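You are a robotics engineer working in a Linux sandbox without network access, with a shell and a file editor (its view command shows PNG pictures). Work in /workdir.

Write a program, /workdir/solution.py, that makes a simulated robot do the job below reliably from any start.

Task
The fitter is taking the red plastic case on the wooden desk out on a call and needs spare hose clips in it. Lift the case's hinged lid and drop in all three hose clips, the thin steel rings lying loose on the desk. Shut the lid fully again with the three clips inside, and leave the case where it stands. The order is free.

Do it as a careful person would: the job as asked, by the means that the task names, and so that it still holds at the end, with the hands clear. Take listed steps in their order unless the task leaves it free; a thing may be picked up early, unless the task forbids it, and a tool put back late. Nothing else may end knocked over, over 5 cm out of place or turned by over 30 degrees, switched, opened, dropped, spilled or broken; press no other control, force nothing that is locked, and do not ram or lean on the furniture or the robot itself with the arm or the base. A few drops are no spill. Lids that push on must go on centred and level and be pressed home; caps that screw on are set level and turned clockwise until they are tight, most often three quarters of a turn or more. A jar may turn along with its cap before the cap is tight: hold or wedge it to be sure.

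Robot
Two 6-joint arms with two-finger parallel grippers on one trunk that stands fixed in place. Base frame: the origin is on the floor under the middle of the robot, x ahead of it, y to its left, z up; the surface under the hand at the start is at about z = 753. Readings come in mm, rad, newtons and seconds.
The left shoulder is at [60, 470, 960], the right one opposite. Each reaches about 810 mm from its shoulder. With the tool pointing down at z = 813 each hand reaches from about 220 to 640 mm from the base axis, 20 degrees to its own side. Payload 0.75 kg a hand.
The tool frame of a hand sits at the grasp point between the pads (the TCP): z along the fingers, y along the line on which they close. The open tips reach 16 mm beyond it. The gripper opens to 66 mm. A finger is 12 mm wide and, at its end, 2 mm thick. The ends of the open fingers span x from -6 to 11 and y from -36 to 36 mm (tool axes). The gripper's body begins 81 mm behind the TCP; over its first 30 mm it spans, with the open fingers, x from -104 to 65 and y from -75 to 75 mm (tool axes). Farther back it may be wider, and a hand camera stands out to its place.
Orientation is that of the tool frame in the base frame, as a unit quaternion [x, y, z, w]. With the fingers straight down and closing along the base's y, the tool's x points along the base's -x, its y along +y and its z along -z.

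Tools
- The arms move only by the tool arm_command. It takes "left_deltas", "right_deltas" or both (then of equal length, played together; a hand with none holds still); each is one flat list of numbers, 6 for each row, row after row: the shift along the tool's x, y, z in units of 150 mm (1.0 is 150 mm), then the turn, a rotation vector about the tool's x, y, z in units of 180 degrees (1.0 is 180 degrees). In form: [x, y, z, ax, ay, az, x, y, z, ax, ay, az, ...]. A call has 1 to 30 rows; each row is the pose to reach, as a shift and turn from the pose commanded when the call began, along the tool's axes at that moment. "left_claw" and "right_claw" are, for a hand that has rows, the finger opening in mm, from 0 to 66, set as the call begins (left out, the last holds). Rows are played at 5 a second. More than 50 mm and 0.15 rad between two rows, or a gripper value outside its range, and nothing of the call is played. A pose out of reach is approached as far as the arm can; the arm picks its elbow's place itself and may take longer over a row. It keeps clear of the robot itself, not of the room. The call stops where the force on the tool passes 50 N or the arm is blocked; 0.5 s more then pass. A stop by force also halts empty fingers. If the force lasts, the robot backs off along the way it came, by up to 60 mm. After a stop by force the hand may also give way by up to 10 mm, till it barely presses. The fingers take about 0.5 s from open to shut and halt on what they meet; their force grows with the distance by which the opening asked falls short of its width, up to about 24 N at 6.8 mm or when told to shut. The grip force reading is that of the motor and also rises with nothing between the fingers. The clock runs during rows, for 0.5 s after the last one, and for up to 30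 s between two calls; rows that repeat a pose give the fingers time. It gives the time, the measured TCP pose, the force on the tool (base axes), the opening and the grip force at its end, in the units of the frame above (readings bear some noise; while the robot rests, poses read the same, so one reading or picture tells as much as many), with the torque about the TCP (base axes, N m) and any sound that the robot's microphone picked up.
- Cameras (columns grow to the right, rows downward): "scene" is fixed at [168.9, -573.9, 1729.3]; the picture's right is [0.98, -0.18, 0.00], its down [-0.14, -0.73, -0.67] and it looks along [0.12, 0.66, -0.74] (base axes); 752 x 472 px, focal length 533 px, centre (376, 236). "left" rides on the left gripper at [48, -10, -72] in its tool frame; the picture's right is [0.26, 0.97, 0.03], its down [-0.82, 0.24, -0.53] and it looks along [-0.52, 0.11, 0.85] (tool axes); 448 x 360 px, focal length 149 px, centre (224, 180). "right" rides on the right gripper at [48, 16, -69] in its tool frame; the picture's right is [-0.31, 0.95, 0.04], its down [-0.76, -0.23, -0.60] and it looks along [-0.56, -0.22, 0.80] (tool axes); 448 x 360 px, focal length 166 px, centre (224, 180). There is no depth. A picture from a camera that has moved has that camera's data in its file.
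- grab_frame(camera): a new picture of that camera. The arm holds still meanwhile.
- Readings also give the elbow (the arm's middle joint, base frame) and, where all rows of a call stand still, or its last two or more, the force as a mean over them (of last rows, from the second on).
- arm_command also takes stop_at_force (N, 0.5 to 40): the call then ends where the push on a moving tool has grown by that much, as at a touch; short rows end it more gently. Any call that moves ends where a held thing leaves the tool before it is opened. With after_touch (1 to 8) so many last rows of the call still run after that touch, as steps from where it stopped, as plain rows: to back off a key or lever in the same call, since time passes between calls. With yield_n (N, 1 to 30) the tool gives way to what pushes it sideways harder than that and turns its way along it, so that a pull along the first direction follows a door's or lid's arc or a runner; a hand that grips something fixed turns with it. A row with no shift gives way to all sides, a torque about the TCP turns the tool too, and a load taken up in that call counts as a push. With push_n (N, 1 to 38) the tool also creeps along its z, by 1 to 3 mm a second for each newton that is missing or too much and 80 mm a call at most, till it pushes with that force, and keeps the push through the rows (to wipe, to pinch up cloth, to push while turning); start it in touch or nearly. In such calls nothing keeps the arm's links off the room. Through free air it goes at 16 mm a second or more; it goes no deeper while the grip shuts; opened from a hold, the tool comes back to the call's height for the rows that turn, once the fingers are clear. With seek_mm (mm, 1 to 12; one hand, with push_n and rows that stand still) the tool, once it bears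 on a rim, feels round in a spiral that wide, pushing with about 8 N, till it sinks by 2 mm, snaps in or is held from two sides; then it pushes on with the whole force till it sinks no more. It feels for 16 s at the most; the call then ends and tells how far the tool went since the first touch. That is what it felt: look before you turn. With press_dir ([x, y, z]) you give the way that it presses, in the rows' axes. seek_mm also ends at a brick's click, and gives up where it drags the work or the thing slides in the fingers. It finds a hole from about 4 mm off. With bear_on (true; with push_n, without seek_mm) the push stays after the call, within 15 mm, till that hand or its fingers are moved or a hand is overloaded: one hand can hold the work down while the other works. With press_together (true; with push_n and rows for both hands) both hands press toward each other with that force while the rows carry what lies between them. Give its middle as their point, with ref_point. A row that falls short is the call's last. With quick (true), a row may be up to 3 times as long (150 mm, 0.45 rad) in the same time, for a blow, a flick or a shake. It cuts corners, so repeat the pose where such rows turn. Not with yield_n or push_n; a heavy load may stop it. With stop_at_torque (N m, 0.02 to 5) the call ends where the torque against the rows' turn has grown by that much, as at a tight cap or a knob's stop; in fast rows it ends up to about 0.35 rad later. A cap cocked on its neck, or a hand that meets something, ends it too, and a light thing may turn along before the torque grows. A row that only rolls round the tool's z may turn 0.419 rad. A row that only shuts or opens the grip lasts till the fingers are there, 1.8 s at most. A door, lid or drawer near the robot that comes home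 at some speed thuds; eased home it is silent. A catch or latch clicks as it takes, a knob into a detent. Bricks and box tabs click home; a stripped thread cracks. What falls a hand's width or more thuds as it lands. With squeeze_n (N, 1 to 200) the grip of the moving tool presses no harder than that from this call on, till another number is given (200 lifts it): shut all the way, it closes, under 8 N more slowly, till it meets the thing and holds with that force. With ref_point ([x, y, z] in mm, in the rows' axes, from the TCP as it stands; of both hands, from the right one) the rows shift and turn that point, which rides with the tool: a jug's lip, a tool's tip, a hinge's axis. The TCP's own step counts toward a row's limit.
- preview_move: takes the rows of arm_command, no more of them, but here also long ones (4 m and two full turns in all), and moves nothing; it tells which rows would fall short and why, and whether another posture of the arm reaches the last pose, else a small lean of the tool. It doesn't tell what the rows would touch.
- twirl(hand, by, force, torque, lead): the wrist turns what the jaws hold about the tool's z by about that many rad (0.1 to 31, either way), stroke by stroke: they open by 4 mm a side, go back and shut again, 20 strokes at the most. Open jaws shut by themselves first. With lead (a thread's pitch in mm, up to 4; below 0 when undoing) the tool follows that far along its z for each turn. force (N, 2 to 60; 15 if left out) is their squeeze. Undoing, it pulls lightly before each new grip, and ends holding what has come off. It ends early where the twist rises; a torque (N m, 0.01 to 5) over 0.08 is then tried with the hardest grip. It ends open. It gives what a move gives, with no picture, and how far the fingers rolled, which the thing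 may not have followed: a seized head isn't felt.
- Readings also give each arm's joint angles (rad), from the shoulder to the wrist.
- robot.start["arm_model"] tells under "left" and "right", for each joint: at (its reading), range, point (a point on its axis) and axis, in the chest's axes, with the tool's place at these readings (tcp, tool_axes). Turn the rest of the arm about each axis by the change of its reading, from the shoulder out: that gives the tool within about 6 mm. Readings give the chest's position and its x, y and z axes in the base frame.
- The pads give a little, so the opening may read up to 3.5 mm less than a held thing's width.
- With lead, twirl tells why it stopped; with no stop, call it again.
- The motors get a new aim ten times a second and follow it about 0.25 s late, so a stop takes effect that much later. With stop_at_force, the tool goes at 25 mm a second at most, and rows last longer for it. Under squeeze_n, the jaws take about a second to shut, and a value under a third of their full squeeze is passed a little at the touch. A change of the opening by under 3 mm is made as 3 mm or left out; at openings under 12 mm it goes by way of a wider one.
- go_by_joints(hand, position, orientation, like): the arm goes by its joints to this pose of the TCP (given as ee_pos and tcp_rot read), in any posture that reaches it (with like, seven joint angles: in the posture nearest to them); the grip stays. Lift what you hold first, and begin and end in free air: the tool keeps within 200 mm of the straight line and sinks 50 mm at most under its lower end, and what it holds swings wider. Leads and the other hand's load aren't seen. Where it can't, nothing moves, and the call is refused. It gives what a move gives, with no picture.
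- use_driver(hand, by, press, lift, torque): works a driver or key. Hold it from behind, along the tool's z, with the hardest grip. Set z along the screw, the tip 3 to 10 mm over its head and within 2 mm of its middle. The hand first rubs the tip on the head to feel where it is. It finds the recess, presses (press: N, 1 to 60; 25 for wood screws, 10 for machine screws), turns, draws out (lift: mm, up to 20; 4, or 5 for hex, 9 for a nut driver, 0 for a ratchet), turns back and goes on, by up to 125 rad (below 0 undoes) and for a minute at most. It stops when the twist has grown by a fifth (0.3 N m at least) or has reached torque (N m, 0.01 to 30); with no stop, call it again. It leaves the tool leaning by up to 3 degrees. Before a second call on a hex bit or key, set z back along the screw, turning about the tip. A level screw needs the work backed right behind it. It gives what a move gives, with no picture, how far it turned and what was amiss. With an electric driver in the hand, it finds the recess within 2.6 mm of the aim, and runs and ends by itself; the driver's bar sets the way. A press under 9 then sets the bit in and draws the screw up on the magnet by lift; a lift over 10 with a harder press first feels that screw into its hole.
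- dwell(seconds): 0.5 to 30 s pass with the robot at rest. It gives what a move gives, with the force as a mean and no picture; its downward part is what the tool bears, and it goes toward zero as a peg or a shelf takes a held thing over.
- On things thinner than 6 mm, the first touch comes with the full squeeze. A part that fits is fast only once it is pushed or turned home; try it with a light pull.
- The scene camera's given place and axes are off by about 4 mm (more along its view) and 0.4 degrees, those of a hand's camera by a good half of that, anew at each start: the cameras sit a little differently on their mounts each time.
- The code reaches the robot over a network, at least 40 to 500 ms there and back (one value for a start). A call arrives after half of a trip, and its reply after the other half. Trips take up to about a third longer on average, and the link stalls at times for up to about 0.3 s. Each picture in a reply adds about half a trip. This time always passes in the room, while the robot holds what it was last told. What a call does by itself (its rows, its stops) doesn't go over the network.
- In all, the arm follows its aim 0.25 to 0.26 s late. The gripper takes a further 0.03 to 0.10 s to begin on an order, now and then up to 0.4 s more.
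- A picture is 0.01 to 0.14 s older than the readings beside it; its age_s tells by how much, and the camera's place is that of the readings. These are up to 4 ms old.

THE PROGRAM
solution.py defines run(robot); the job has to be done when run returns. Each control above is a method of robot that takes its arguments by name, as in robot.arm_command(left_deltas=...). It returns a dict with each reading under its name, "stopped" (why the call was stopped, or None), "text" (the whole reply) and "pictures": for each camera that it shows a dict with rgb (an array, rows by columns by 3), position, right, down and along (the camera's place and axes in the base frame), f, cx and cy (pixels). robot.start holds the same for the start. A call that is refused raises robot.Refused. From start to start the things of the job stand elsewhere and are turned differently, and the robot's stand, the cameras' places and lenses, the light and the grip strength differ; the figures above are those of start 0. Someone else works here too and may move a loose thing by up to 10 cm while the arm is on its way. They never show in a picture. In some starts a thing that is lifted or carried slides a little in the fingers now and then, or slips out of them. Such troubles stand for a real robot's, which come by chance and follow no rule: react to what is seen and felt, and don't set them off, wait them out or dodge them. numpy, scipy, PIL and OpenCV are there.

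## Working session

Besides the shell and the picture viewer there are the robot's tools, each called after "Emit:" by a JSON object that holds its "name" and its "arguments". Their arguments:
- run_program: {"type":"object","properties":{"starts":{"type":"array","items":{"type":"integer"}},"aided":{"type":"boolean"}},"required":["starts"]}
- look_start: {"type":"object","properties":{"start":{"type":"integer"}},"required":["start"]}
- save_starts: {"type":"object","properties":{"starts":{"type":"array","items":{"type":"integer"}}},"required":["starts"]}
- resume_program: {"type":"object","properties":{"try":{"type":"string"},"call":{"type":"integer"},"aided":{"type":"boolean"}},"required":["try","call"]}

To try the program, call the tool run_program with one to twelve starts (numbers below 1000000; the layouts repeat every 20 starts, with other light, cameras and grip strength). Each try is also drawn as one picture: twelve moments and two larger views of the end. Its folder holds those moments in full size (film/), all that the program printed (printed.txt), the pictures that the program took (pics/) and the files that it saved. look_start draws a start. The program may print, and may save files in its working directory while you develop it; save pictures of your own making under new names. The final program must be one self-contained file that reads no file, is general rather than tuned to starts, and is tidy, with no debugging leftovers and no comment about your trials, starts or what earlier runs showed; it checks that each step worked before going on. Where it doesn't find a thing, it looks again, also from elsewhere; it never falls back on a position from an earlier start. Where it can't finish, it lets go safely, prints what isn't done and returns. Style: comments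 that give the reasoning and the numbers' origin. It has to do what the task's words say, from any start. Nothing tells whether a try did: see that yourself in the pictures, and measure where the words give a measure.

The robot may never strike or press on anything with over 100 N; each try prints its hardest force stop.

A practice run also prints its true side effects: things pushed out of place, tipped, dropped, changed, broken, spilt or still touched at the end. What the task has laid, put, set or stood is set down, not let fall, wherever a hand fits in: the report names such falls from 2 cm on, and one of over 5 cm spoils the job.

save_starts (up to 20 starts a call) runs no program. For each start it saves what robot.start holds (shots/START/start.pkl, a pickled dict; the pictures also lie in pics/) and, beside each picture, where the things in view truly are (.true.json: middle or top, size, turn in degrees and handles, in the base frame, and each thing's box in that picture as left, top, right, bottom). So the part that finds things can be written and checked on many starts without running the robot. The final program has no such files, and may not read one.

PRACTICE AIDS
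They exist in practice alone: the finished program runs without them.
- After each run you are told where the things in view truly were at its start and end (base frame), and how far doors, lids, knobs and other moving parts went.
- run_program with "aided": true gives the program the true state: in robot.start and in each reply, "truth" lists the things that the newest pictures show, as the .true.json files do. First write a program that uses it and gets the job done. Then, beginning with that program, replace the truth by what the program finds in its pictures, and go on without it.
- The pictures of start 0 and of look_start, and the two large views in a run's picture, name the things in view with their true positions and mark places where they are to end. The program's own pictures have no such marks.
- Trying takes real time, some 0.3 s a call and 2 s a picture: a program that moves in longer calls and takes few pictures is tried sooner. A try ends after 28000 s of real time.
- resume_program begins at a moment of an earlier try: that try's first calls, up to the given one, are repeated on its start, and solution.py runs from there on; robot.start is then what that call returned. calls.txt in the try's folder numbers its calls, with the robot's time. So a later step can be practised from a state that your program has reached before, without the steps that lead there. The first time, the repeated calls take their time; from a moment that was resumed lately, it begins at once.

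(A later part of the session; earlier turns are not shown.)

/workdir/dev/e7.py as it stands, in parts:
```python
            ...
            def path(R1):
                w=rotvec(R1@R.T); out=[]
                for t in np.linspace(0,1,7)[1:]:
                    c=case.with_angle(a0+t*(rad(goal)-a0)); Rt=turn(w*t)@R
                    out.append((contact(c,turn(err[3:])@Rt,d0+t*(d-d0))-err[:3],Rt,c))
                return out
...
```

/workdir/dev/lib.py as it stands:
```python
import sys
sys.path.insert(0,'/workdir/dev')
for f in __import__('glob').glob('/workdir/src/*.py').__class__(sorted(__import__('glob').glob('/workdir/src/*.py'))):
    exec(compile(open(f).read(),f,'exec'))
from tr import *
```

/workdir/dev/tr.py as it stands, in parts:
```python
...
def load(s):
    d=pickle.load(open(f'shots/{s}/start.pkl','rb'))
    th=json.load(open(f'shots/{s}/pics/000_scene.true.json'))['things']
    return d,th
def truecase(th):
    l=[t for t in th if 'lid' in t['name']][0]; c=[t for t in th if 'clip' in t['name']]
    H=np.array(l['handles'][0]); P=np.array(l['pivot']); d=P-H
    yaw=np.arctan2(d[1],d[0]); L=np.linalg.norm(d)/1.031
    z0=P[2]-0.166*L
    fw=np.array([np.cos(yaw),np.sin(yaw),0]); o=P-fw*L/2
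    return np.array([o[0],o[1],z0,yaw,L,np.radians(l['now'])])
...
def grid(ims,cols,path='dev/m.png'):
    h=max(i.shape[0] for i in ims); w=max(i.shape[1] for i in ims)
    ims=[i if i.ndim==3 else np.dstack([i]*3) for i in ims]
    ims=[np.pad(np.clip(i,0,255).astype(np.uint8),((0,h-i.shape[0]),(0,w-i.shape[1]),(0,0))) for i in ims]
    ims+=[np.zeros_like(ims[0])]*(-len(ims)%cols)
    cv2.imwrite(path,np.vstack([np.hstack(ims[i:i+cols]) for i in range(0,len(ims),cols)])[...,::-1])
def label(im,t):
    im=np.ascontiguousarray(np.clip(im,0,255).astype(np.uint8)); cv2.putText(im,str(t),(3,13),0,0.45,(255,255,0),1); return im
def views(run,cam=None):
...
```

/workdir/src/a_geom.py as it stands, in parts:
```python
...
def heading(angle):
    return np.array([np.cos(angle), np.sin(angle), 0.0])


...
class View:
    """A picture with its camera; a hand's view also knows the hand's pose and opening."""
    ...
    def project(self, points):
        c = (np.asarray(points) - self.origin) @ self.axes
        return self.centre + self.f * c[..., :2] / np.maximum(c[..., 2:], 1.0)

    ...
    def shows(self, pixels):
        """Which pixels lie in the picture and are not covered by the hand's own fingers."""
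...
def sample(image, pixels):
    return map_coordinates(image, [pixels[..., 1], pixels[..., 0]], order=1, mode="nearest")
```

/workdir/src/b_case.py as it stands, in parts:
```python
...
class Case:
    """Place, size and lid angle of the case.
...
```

```bash
cd /workdir; cat dev/r1.py; python3 - <<'E'
import sys; sys.path.insert(0,'dev')
from lib import *
s,v=views('022_start0')
for t in s['truth']: print(t)
for c,p,h,th in v: print(c,[t['name'] for t in th or []])
E
```

```text
exec(open('/workdir/dev/lib.py').read())
ims=[]
for st,idx in ((0,(0,1,3,5)),(3,(0,1,9,11)),(4,(0,1,6,8)),(16,(0,1,9,10))):
    s,vs=views(f'022_start{st}')
    ims+=[label(np.asarray(vs[i][1]['rgb']),f'{st} {i}') for i in idx]
grid(ims,4)
{'name': 'tool case lid', 'centre': [507.0, 86.0, 850.0], 'handles': [[319.0, 62.0, 858.0]], 'moves': 'turns', 'axis': [-0.12, 0.99, 0.0], 'pivot': [681.0, 107.0, 812.0], 'now': 5.9, 'shut_open': [0.0, 60.0]}
{'name': 'hose clip', 'centre': [343.0, -202.0, 758.0], 'size': [40.0, 32.0, 11.0], 'yaw': 27.0, 'tilt': 0, 'foot_top_z': [753.0, 764.0]}
{'name': 'hose clip', 'centre': [545.0, 357.0, 758.0], 'size': [50.0, 43.0, 11.0], 'yaw': -6.0, 'tilt': 0, 'foot_top_z': [753.0, 764.0]}
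{'name': 'hose clip', 'centre': [392.0, -144.0, 758.0], 'size': [60.0, 53.0, 11.0], 'yaw': -22.0, 'tilt': 0, 'foot_top_z': [753.0, 764.0]}
left ['tool case lid', 'hose clip', 'hose clip', 'hose clip']
right ['tool case lid', 'hose clip', 'hose clip', 'hose clip']
scene ['tool case lid', 'hose clip', 'hose clip', 'hose clip']
right ['tool case lid', 'hose clip', 'hose clip', 'hose clip', 'threading die', 'threading die', 'red tool case', 'threading die', 'threading die', 'threading die']
right ['tool case lid', 'hose clip', 'red tool case', 'hose clip', 'hose clip', 'threading die', 'threading die', 'red tool case', 'threading die', 'threading die', 'threading die', 'threading die', 'threading die']
right ['tool case lid', 'hose clip', 'hose clip', 'hose clip', 'threading die', 'threading die', 'red tool case', 'threading die', 'threading die', 'threading die', 'threading die', 'threading die']
left []
left []
left []
right []
right []
right []
```

View /workdir/dev/m.png

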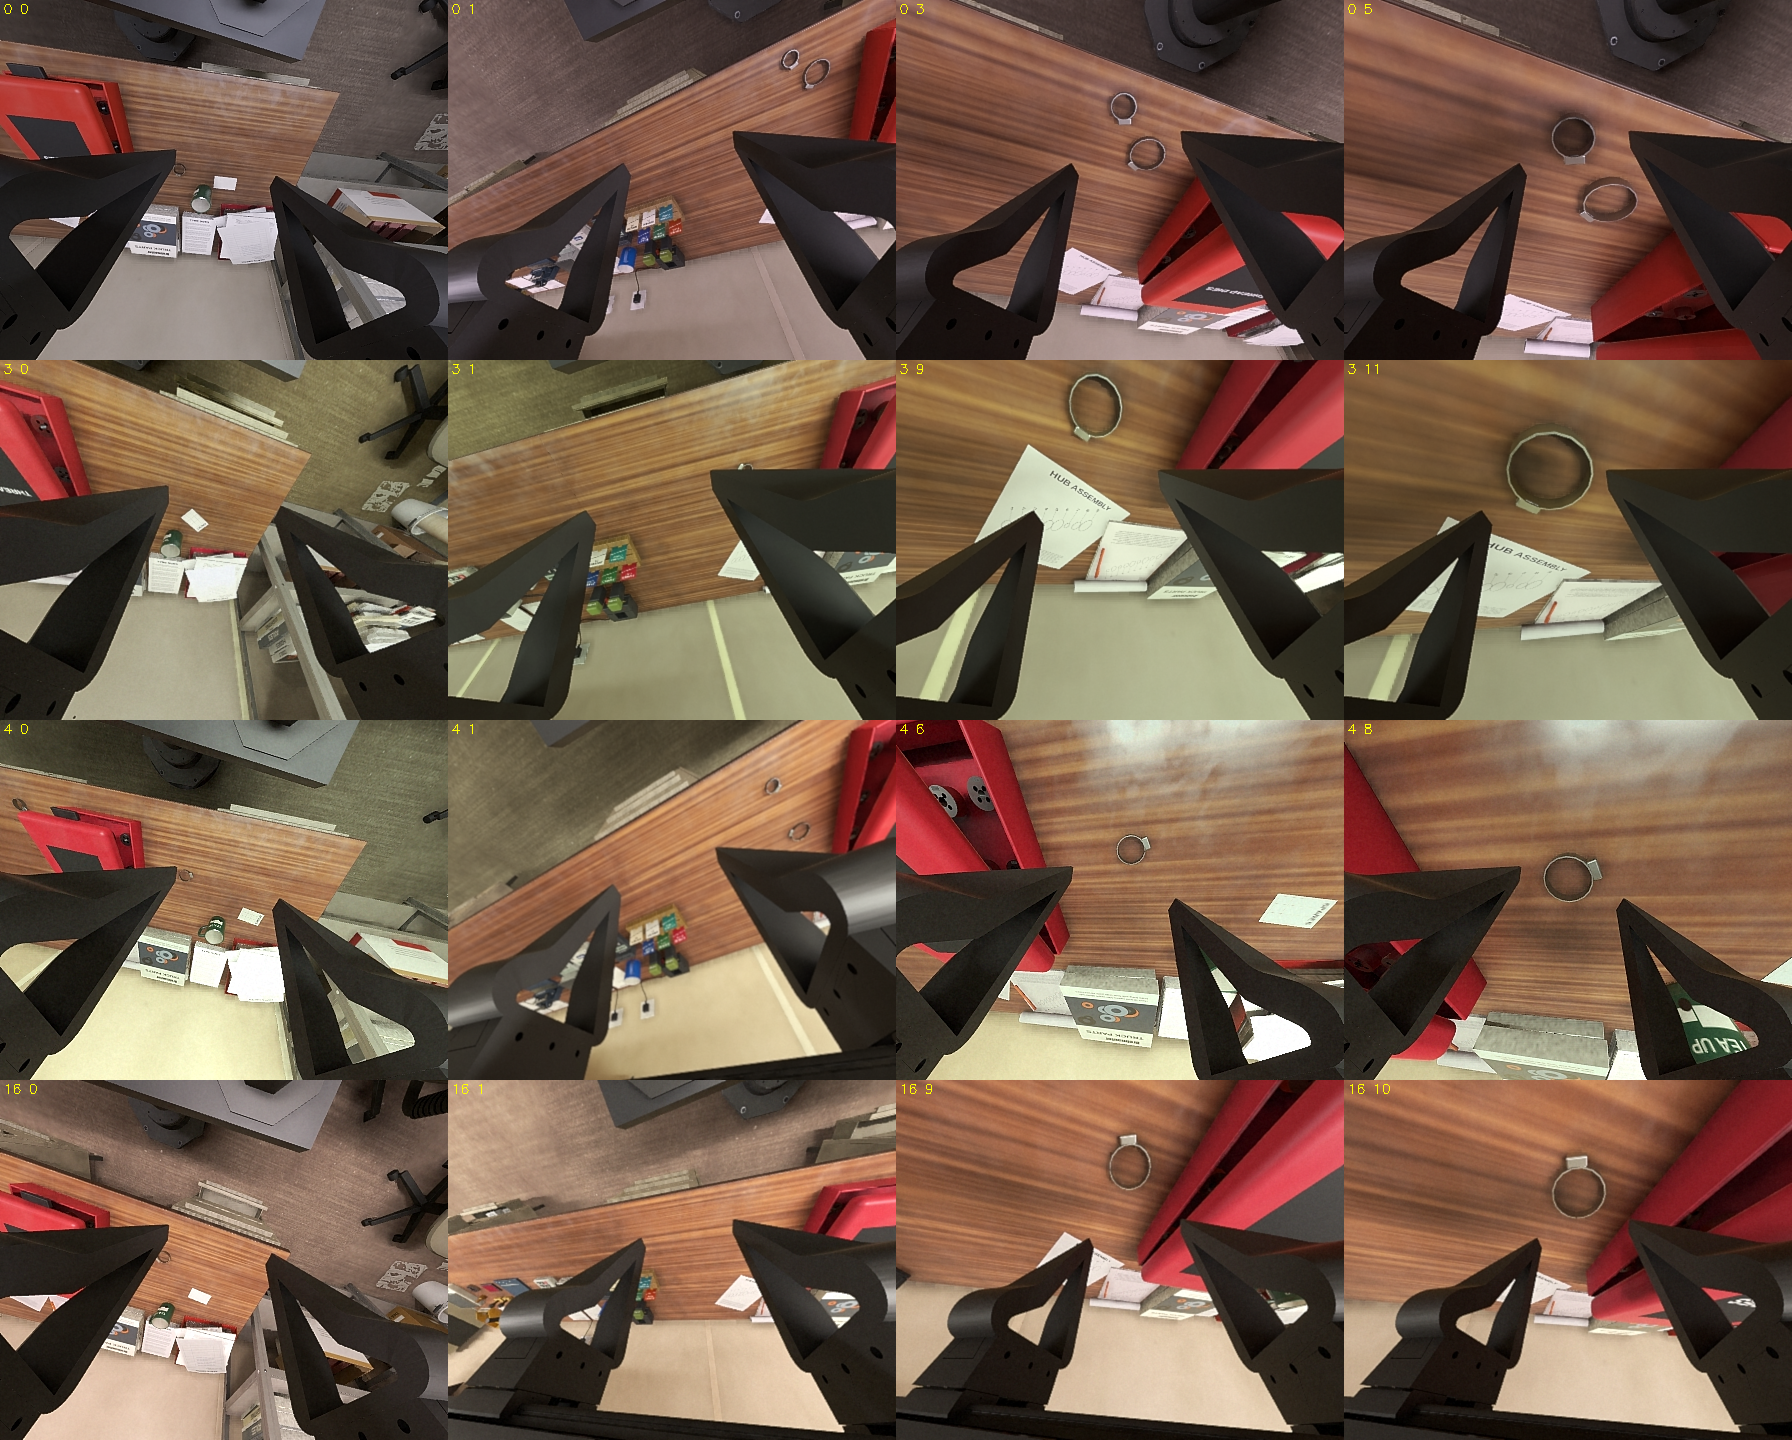

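```bash
cd /workdir; cat > dev/r2.py <<'E'
exec(open('/workdir/dev/lib.py').read())
ims=[]
for st in range(20):
    d,th=load(st); v=View(d['pictures']['scene'])
    rgb=v.rgb; warm=np.log((rgb[...,0]+12)/(rgb[...,2]+12))
    for t in [t for t in th if 'clip' in t['name']]:
        u,w=v.project(t['centre']).astype(int); r=22
        a=cv2.getRectSubPix(rgb,(2*r,2*r),(float(u)+.5,float(w)+.5)); b=cv2.getRectSubPix(warm.astype(np.float32),(2*r,2*r),(float(u)+.5,float(w)+.5))
        im=np.hstack([a,np.dstack([128+(b-np.median(b))*300]*3)])
        ims.append(label(cv2.resize(im,None,fx=3,fy=3,interpolation=cv2.INTER_CUBIC),st))
grid(ims,7)
E
python3 dev/r2.py
```

```text
(no output)
```

View /workdir/dev/m.png

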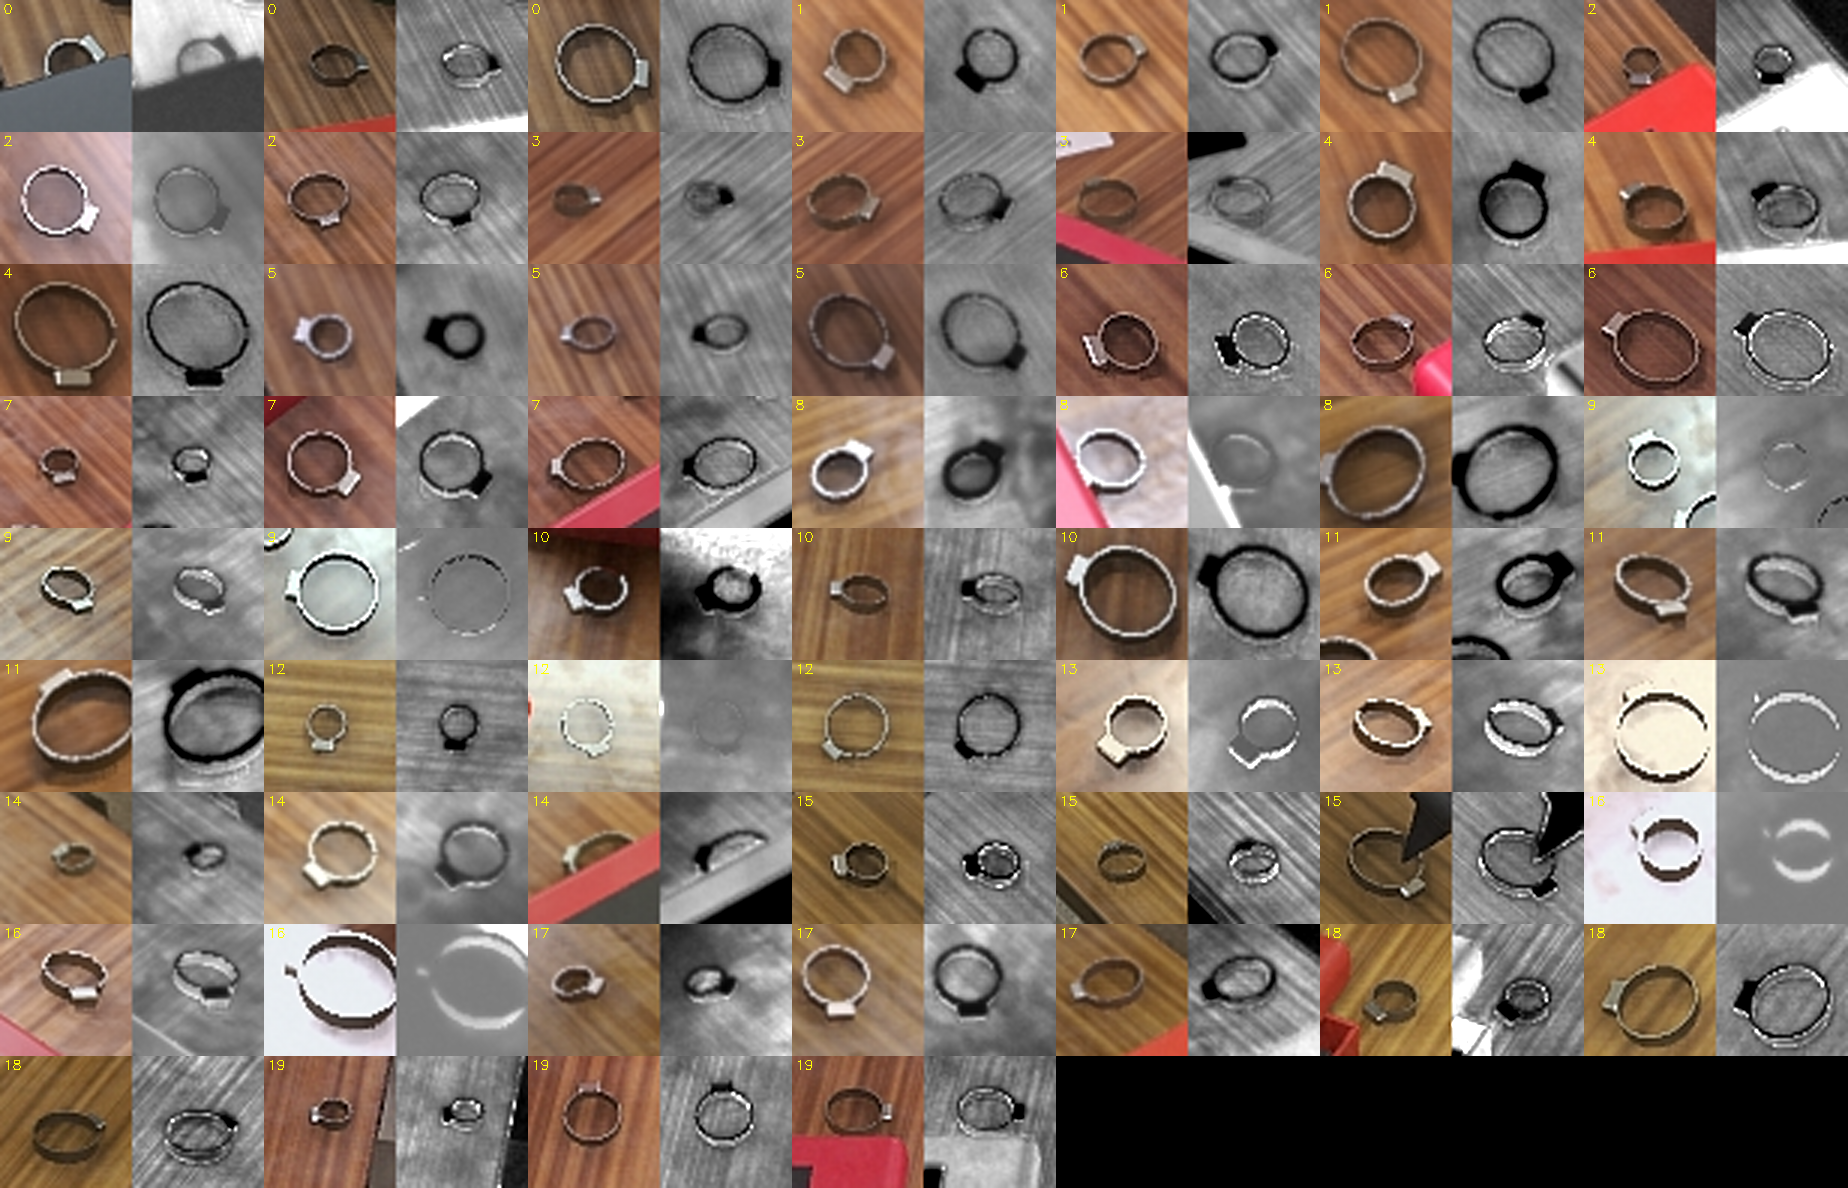

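```bash
cd /workdir; cat > src/c_ring.py <<'E'
# ---------------------------------------------------------------- the clips in a picture

CLIP_HEIGHT = 11.0      # the band is 10 to 12 mm wide; the rings' radii run from 14 to 27 mm
COMPASS = np.array([heading(a) for a in np.arange(36) * np.pi / 18])


class Ring:
    """A clip's top rim as seen in one view."""

    def __init__(self, view, centre, radius, score):
        self.view, self.centre, self.radius, self.score = view, centre, radius, score

    def pixels(self, radius):
        return self.view.project(self.centre + radius * COMPASS)

    def colours(self, radius):
        return np.stack([sample(self.view.rgb[..., k], self.pixels(radius)) for k in range(3)], -1)


def find_rings(view, middle, reach, radii=(12, 31), least=0.3):
    """Rings whose top rim is level with `middle` and within `reach` (x, y) of it, best first.

    The picture is laid flat on that level.  A rim is a line that is bluer and brighter than the wood
    or the dark wall beside it; a ring scores the mean of that evidence, from -1 to 1, round its circle.
    """
    cell = float(np.clip(0.6 * np.linalg.norm(middle - view.origin) / view.f, 0.5, 1.2))
    xs, ys = (np.arange(-r - radii[1], r + radii[1], cell) for r in reach)
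    ground = middle + np.stack([*np.meshgrid(xs, ys), np.zeros((len(ys), len(xs)))], -1)
    px = view.project(ground).astype(np.float32)
    steel = np.log(view.rgb[..., 2] + 0.4 * view.rgb[..., 1] + 25)
    flat = cv2.GaussianBlur(cv2.remap(steel, px, None, cv2.INTER_CUBIC), (0, 0), 1.6)
    xx, xy, yy = (cv2.Sobel(flat, -1, *order) for order in ((2, 0), (1, 1), (0, 2)))
    weight = view.shows(px) / -np.sqrt(xx ** 2 + 2 * xy ** 2 + yy ** 2 + NOISE ** 2)
    sizes = np.arange(*radii, cell)
    scores = []
    for radius in sizes / cell:
        u, v = np.meshgrid(*[np.arange(-int(radius) - 3, int(radius) + 4) + 1e-6] * 2)
        band = np.exp(-(np.hypot(u, v) - radius) ** 2)
        band /= band.sum() * (u * u + v * v)
        scores.append(sum(cv2.filter2D(part * weight, -1, band * across)
                          for part, across in ((xx, u * u), (xy, 2 * u * v), (yy, v * v))))
    best, size = np.max(scores, 0), sizes[np.argmax(scores, 0)]
    best[(np.abs(ground - middle)[..., :2] > reach).any(-1)] = 0
    rings = []
    while best.max() > least:
        at = np.unravel_index(best.argmax(), best.shape)
        rings.append(Ring(view, ground[at], size[at], best[at]))
        cv2.circle(best, (int(at[1]), int(at[0])), int((size[at] + 10) / cell), 0, -1)
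    return rings
NOISE=0.05


E
cat > dev/r3.py <<'E'
exec(open('/workdir/dev/lib.py').read())
import time
if len(sys.argv)>1: NOISE=float(sys.argv[1])
ims=[]
def crop(r,t):
    u,w=r.view.project(r.centre); k=int(np.ptp(r.pixels(r.radius+14),axis=0).max())+2
    return label(cv2.resize(cv2.getRectSubPix(r.view.rgb,(k,k),(float(u),float(w))),(120,120),interpolation=cv2.INTER_CUBIC),t)
for st in list(range(20))+[21,26,32,36,41,46,56,66]:
    d,th=load(st); v=View(d['pictures']['scene']); c=Case(truecase(th))
    cl=np.array([t['centre'] for t in th if 'clip' in t['name']])
    t0=time.time(); rs=find_rings(v,np.array([480,c.origin[1],c.desk+11]),(280,500))
    tp=[r for r in rs if np.linalg.norm(cl-r.centre,axis=1).min()<28]; fp=[r for r in rs if r not in tp]
    print(st,len(cl),'%.1fs'%(time.time()-t0),['%.2f/%.0f'%(r.score,r.radius) for r in tp],'FP',['%.2f'%r.score for r in fp[:5]])
    ims+=[crop(r,'%d %.2f'%(st,r.score)) for r in fp if r.score>.38]
grid(ims[:120],15)
E
python3 dev/r3.py
```

```text
0 3 1.0s ['0.76/25', '0.74/22', '0.54/16', '0.31/12'] FP ['0.63', '0.55', '0.55', '0.54', '0.54']
1 3 0.9s ['0.86/20', '0.83/16', '0.78/25', '0.40/16', '0.34/13', '0.32/13'] FP ['0.62', '0.59', '0.59', '0.58', '0.55']
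2 3 0.9s ['0.78/22', '0.73/28', '0.69/17', '0.42/12', '0.40/12'] FP ['0.62', '0.58', '0.55', '0.54', '0.51']
3 3 0.9s ['0.73/20', '0.66/25', '0.61/16', '0.41/12', '0.40/12'] FP ['0.75', '0.68', '0.59', '0.57', '0.56']
4 3 1.4s ['0.88/15', '0.78/20', '0.77/24', '0.36/14', '0.31/26'] FP ['0.56', '0.55', '0.53', '0.52', '0.52']
5 3 1.0s ['0.95/14', '0.89/19', '0.84/24', '0.37/17', '0.34/12'] FP ['0.57', '0.54', '0.53', '0.53', '0.52']
6 3 1.1s ['0.81/19', '0.79/23', '0.73/15', '0.46/12', '0.40/12', '0.34/18'] FP ['0.56', '0.56', '0.56', '0.55', '0.55']
7 3 0.9s ['0.88/25', '0.86/20', '0.83/16', '0.35/13', '0.32/13'] FP ['0.56', '0.53', '0.53', '0.52', '0.52']
8 3 1.1s ['0.96/15', '0.94/26', '0.91/21', '0.43/12', '0.41/13', '0.34/17', '0.34/12'] FP ['0.73', '0.53', '0.53', '0.53', '0.51']
9 3 0.9s ['0.78/24', '0.77/20', '0.76/14', '0.40/12', '0.33/12', '0.31/12'] FP ['0.65', '0.60', '0.52', '0.50', '0.49']
10 3 0.9s ['0.93/25', '0.88/16', '0.77/22', '0.39/12', '0.32/14'] FP ['0.63', '0.59', '0.59', '0.56', '0.54']
11 3 1.2s ['0.96/16', '0.95/27', '0.90/22', '0.37/14'] FP ['0.50', '0.50', '0.49', '0.49', '0.47']
12 3 0.9s ['0.82/25', '0.73/16', '0.58/20'] FP ['0.57', '0.54', '0.54', '0.52', '0.50']
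13 3 1.2s ['0.86/21', '0.76/30', '0.75/15'] FP ['0.49', '0.49', '0.48', '0.47', '0.47']
14 3 0.9s ['0.88/20', '0.84/16', '0.55/12', '0.49/16', '0.45/12', '0.44/12', '0.39/12', '0.38/12'] FP ['0.52', '0.51', '0.51', '0.51', '0.50']
15 3 0.9s ['0.82/16', '0.68/19', '0.61/24', '0.46/12', '0.42/12', '0.36/13', '0.34/13'] FP ['0.66', '0.63', '0.58', '0.58', '0.57']
16 3 0.9s ['0.83/17', '0.79/28', '0.77/23', '0.47/12'] FP ['0.61', '0.55', '0.54', '0.53', '0.53']
17 3 0.9s ['0.89/16', '0.88/26', '0.86/20', '0.45/12', '0.38/19', '0.37/14', '0.35/13'] FP ['0.53', '0.51', '0.50', '0.50', '0.50']
18 3 1.1s ['0.71/20', '0.66/17', '0.66/26', '0.51/14', '0.46/13'] FP ['0.62', '0.58', '0.58', '0.57', '0.56']
19 3 0.9s ['0.82/19', '0.80/14', '0.76/25'] FP ['0.57', '0.56', '0.54', '0.54', '0.53']
21 3 0.9s ['0.88/25', '0.88/16', '0.69/20'] FP ['0.57', '0.56', '0.56', '0.56', '0.56']
26 3 0.9s ['0.74/19', '0.61/14', '0.60/19', '0.48/12', '0.44/13', '0.38/16', '0.35/17'] FP ['0.70', '0.62', '0.62', '0.62', '0.61']
32 3 1.2s ['0.93/15', '0.85/25', '0.52/17', '0.38/12', '0.37/14'] FP ['0.62', '0.62', '0.57', '0.56', '0.53']
36 3 1.0s ['0.83/17', '0.79/20', '0.78/22', '0.34/12', '0.33/12'] FP ['0.57', '0.56', '0.55', '0.54', '0.52']
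41 3 0.9s ['0.77/20', '0.75/25', '0.73/16', '0.37/16', '0.34/13'] FP ['0.54', '0.50', '0.49', '0.48', '0.48']
46 3 0.9s ['0.85/14', '0.82/19', '0.81/24', '0.45/14', '0.33/12'] FP ['0.61', '0.49', '0.49', '0.48', '0.48']
56 3 0.9s ['0.80/28', '0.77/17', '0.75/23'] FP ['0.62', '0.61', '0.59', '0.54', '0.54']
66 3 0.9s ['0.84/16', '0.81/24', '0.78/19', '0.45/12', '0.35/12'] FP ['0.55', '0.54', '0.54', '0.54', '0.53']
```

View /workdir/dev/m.png

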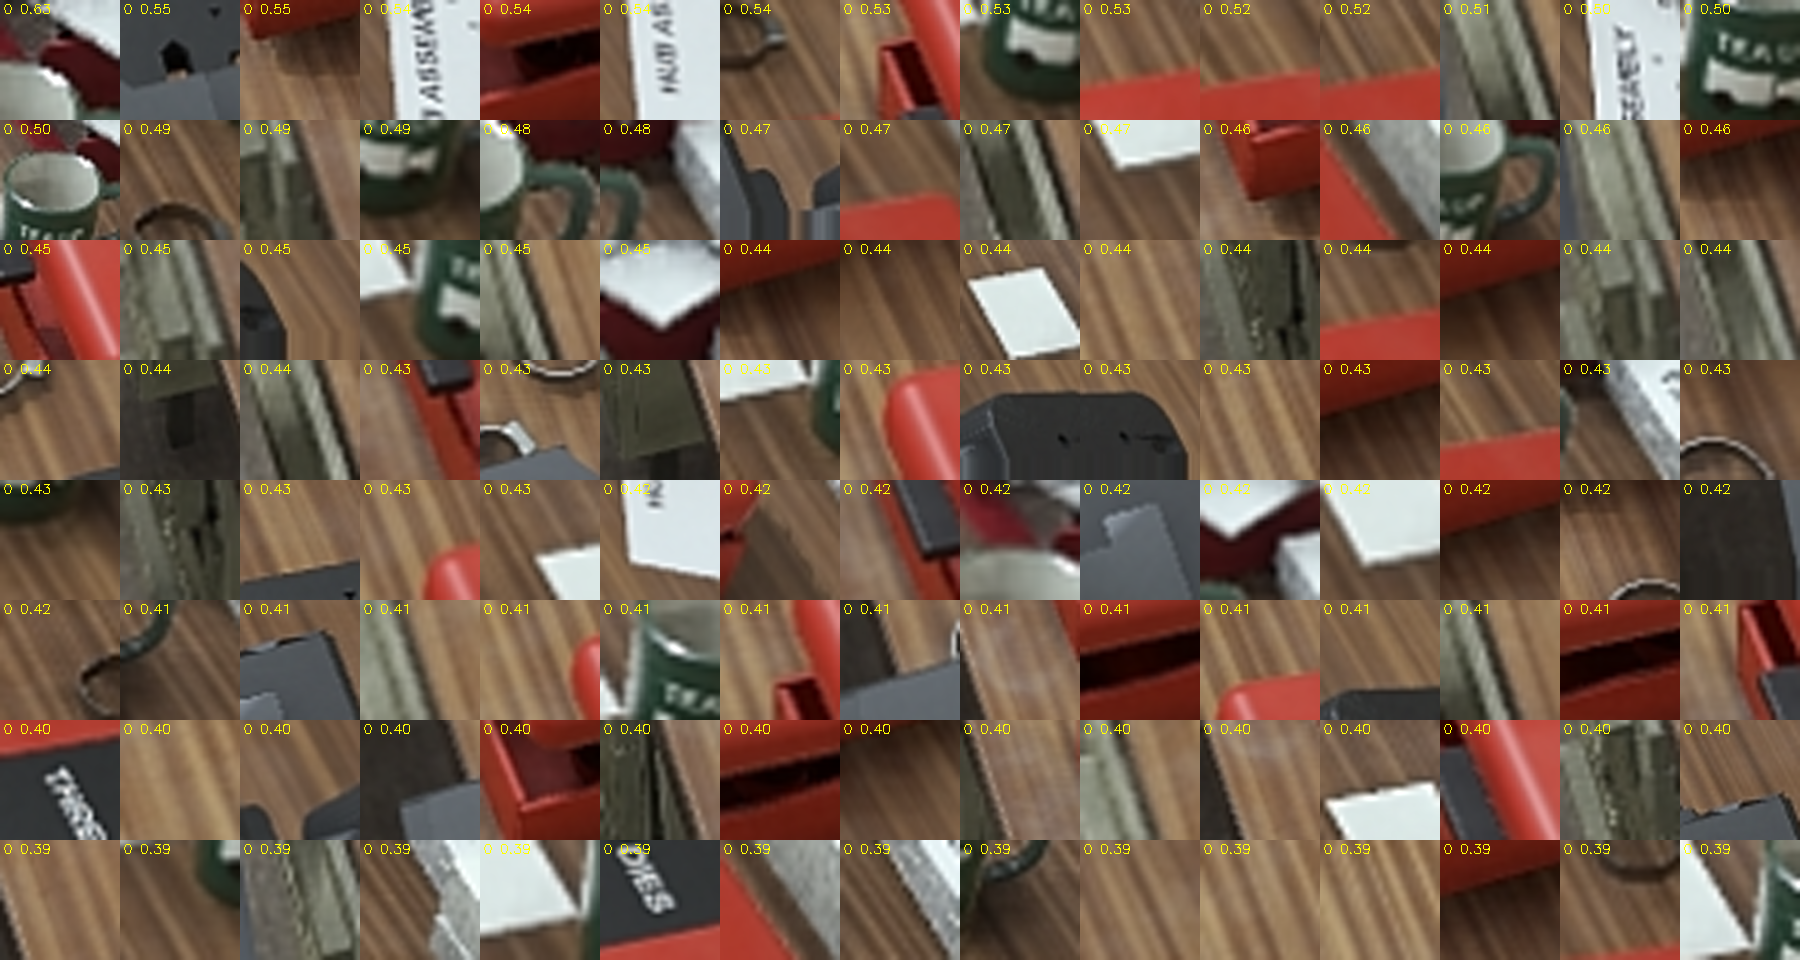

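```bash
cd /workdir; python3 - <<'E'
s=open('src/c_ring.py').read()
s=s.replace("""        rings.append(Ring(view, ground[at], size[at], best[at]))
""","""        rings.append(Ring(view, ground[at], size[at], best[at]))
        c, s = COMPASS[:, :2].T
        a, b, d = (sample(part * weight, np.array(at[::-1]) + size[at] / cell * COMPASS[:, :2]) for part in (xx, xy, yy))
        rings[-1].f = a*c*c+2*b*c*s+d*s*s, a*s*s-2*b*c*s+d*c*c, (d-a)*c*s+b*(c*c-s*s)
""")
open('src/c_ring.py','w').write(s)
E
cat > dev/r4.py <<'E'
exec(open('/workdir/dev/lib.py').read())
NOISE=float(sys.argv[1])
D=[]
def crop(r):
    u,w=r.view.project(r.centre); k=int(np.clip(np.ptp(r.pixels(r.radius+14),axis=0).max(),4,300))+2
    return cv2.resize(cv2.getRectSubPix(r.view.rgb,(k,k),(float(u),float(w))),(120,120),interpolation=cv2.INTER_CUBIC).clip(0,255).astype(np.uint8)
def add(tag,v,c,cl,mid,reach,tol):
    rs=find_rings(v,mid,reach); used=set()
    for r in rs:
        d=np.linalg.norm((cl-r.centre)[:,:2],axis=1); k=d.argmin(); tp=d[k]<tol and k not in used
        if tp: used.add(k)
        D.append(dict(tag=tag,tp=tp,s=r.score,f=r.f,r=r.radius,col=[r.colours(x) for x in (r.radius*.35,r.radius,r.radius+14)],im=crop(r),loc=(r.centre-c.origin)@c.axes/c.length,c=r.centre))
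for st in list(range(20))+[21,26,32,36,41,46,56,66]:
    d,th=load(st); v=View(d['pictures']['scene']); c=Case(truecase(th))
    cl=np.array([t['centre'] for t in th if 'clip' in t['name']])
    add('s%d'%st,v,c,cl,np.array([480,c.origin[1],c.desk+11]),(280,500),28)
for st in (0,3,4,10,12,16):
    s,vs=views(f'022_start{st}'); d,th=load(st); c=Case(truecase(th))
    cl=np.array([t['centre'] for t in th if 'clip' in t['name']])
    for i,(cam,pic,hand,_) in enumerate(vs[3:]):
        v=View(pic,hand); k=np.linalg.norm((cl-v.tcp)[:,:2],axis=1).argmin()
        add('h%d.%d'%(st,i+3),v,c,cl,np.array([*cl[k][:2],c.desk+11]),(130,130),35)
pickle.dump(D,open('/tmp/D%s.pkl'%sys.argv[1],'wb'))
E
python3 dev/r4.py 0.05 & python3 dev/r4.py 0.12; wait
cat > dev/r5.py <<'E'
exec(open('/workdir/dev/lib.py').read())
for n in ('0.12','0.05'):
    D=pickle.load(open('/tmp/D%s.pkl'%n,'rb'))
    for d in D:
        a,t,x=d['f']; d['q']=np.mean(np.maximum(a,0)**3)
        e=a-np.abs(t)-np.abs(x); d['e']=np.mean(e)
        d['m']=np.sort(np.maximum(a,0).reshape(2,6,3).mean((0,2)))[:2].mean()
        i,m,o=[np.log(np.median(c,0)+15) for c in d['col']]; d['like']=np.ptp(i-o); d['br']=abs(np.mean(i-o))
    for k in 'sqem':
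      for g in 'sh':
        ok=lambda d:d['tag'][0]==g and d['like']<.15 and d['br']<.6
        print(n,k,g,'TP',np.sort([d[k] for d in D if d['tp'] and d['tag'][0]==g])[:10],'FP',np.sort([d[k] for d in D if not d['tp'] and ok(d)])[::-1][[0,1,2,4,8,16,32]])
    print(np.sort([d['like'] for d in D if d['tp']])[-10:],np.sort([d['br'] for d in D if d['tp']])[-10:])
k='q'
A=sorted([d for d in D if d['tp']],key=lambda d:d[k])[:30]; B=sorted([d for d in D if not d['tp'] and d['like']<.15 and d['br']<.6],key=lambda d:-d[k])[:45]
grid([label(d['im'],'%s %.2f'%(d['tag'],d[k])) for d in A+B],15)
E
python3 dev/r5.py
```

```text
0.12 s s TP [0.43 0.44 0.45 0.46 0.48 0.49 0.5  0.51 0.58 0.58] FP [0.57 0.55 0.53 0.52 0.49 0.47 0.44]
0.12 s h TP [0.3  0.3  0.33 0.33 0.34 0.35 0.41 0.48 0.62 0.67] FP [0.42 0.39 0.38 0.37 0.35 0.33 0.3 ]
0.12 q s TP [0.13 0.19 0.21 0.25 0.3  0.36 0.37 0.37 0.41 0.42] FP [0.39 0.34 0.33 0.32 0.31 0.3  0.28]
0.12 q h TP [0.13 0.13 0.15 0.18 0.23 0.25 0.33 0.38 0.52 0.53] FP [0.3  0.29 0.26 0.24 0.24 0.22 0.11]
0.12 e s TP [0.09 0.1  0.13 0.14 0.17 0.24 0.26 0.26 0.29 0.29] FP [0.26 0.24 0.23 0.21 0.19 0.17 0.15]
0.12 e h TP [0.   0.1  0.12 0.16 0.28 0.3  0.34 0.41 0.53 0.57] FP [ 0.21  0.19  0.17  0.15  0.12  0.08 -0.07]
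0.12 m s TP [0.33 0.33 0.35 0.37 0.4  0.4  0.41 0.43 0.43 0.45] FP [0.45 0.44 0.42 0.41 0.41 0.37 0.35]
0.12 m h TP [0.12 0.13 0.18 0.21 0.21 0.22 0.39 0.41 0.42 0.42] FP [0.31 0.26 0.23 0.21 0.15 0.11 0.01]
[0.16 0.17 0.18 0.18 0.21 0.21 0.21 0.22 0.23 0.25] [0.53 0.54 0.55 0.59 0.59 0.6  0.63 0.66 0.73 0.73]
0.05 s s TP [0.52 0.54 0.55 0.58 0.6  0.61 0.61 0.61 0.66 0.66] FP [0.63 0.62 0.62 0.62 0.61 0.56 0.55]
0.05 s h TP [0.31 0.33 0.37 0.4  0.41 0.44 0.48 0.48 0.49 0.56] FP [0.5  0.48 0.47 0.46 0.44 0.41 0.39]
0.05 q s TP [0.31 0.39 0.41 0.41 0.45 0.47 0.5  0.5  0.52 0.54] FP [0.46 0.46 0.42 0.41 0.4  0.38 0.37]
0.05 q h TP [0.16 0.19 0.27 0.31 0.32 0.32 0.36 0.38 0.43 0.5 ] FP [0.33 0.32 0.32 0.31 0.3  0.28 0.25]
0.05 e s TP [0.02 0.11 0.12 0.15 0.17 0.23 0.25 0.27 0.3  0.3 ] FP [0.32 0.27 0.26 0.24 0.22 0.19 0.17]
0.05 e h TP [-0.07 -0.04  0.11  0.13  0.2   0.28  0.31  0.35  0.36  0.47] FP [0.21 0.2  0.19 0.16 0.14 0.13 0.1 ]
0.05 m s TP [0.41 0.44 0.47 0.47 0.49 0.5  0.51 0.52 0.54 0.54] FP [0.54 0.53 0.53 0.5  0.49 0.47 0.45]
0.05 m h TP [0.07 0.18 0.2  0.25 0.26 0.29 0.31 0.33 0.42 0.47] FP [0.38 0.38 0.34 0.33 0.3  0.27 0.24]
[0.17 0.18 0.19 0.21 0.21 0.21 0.22 0.23 0.25 0.26] [0.55 0.55 0.57 0.59 0.59 0.6  0.63 0.66 0.73 0.73]
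```

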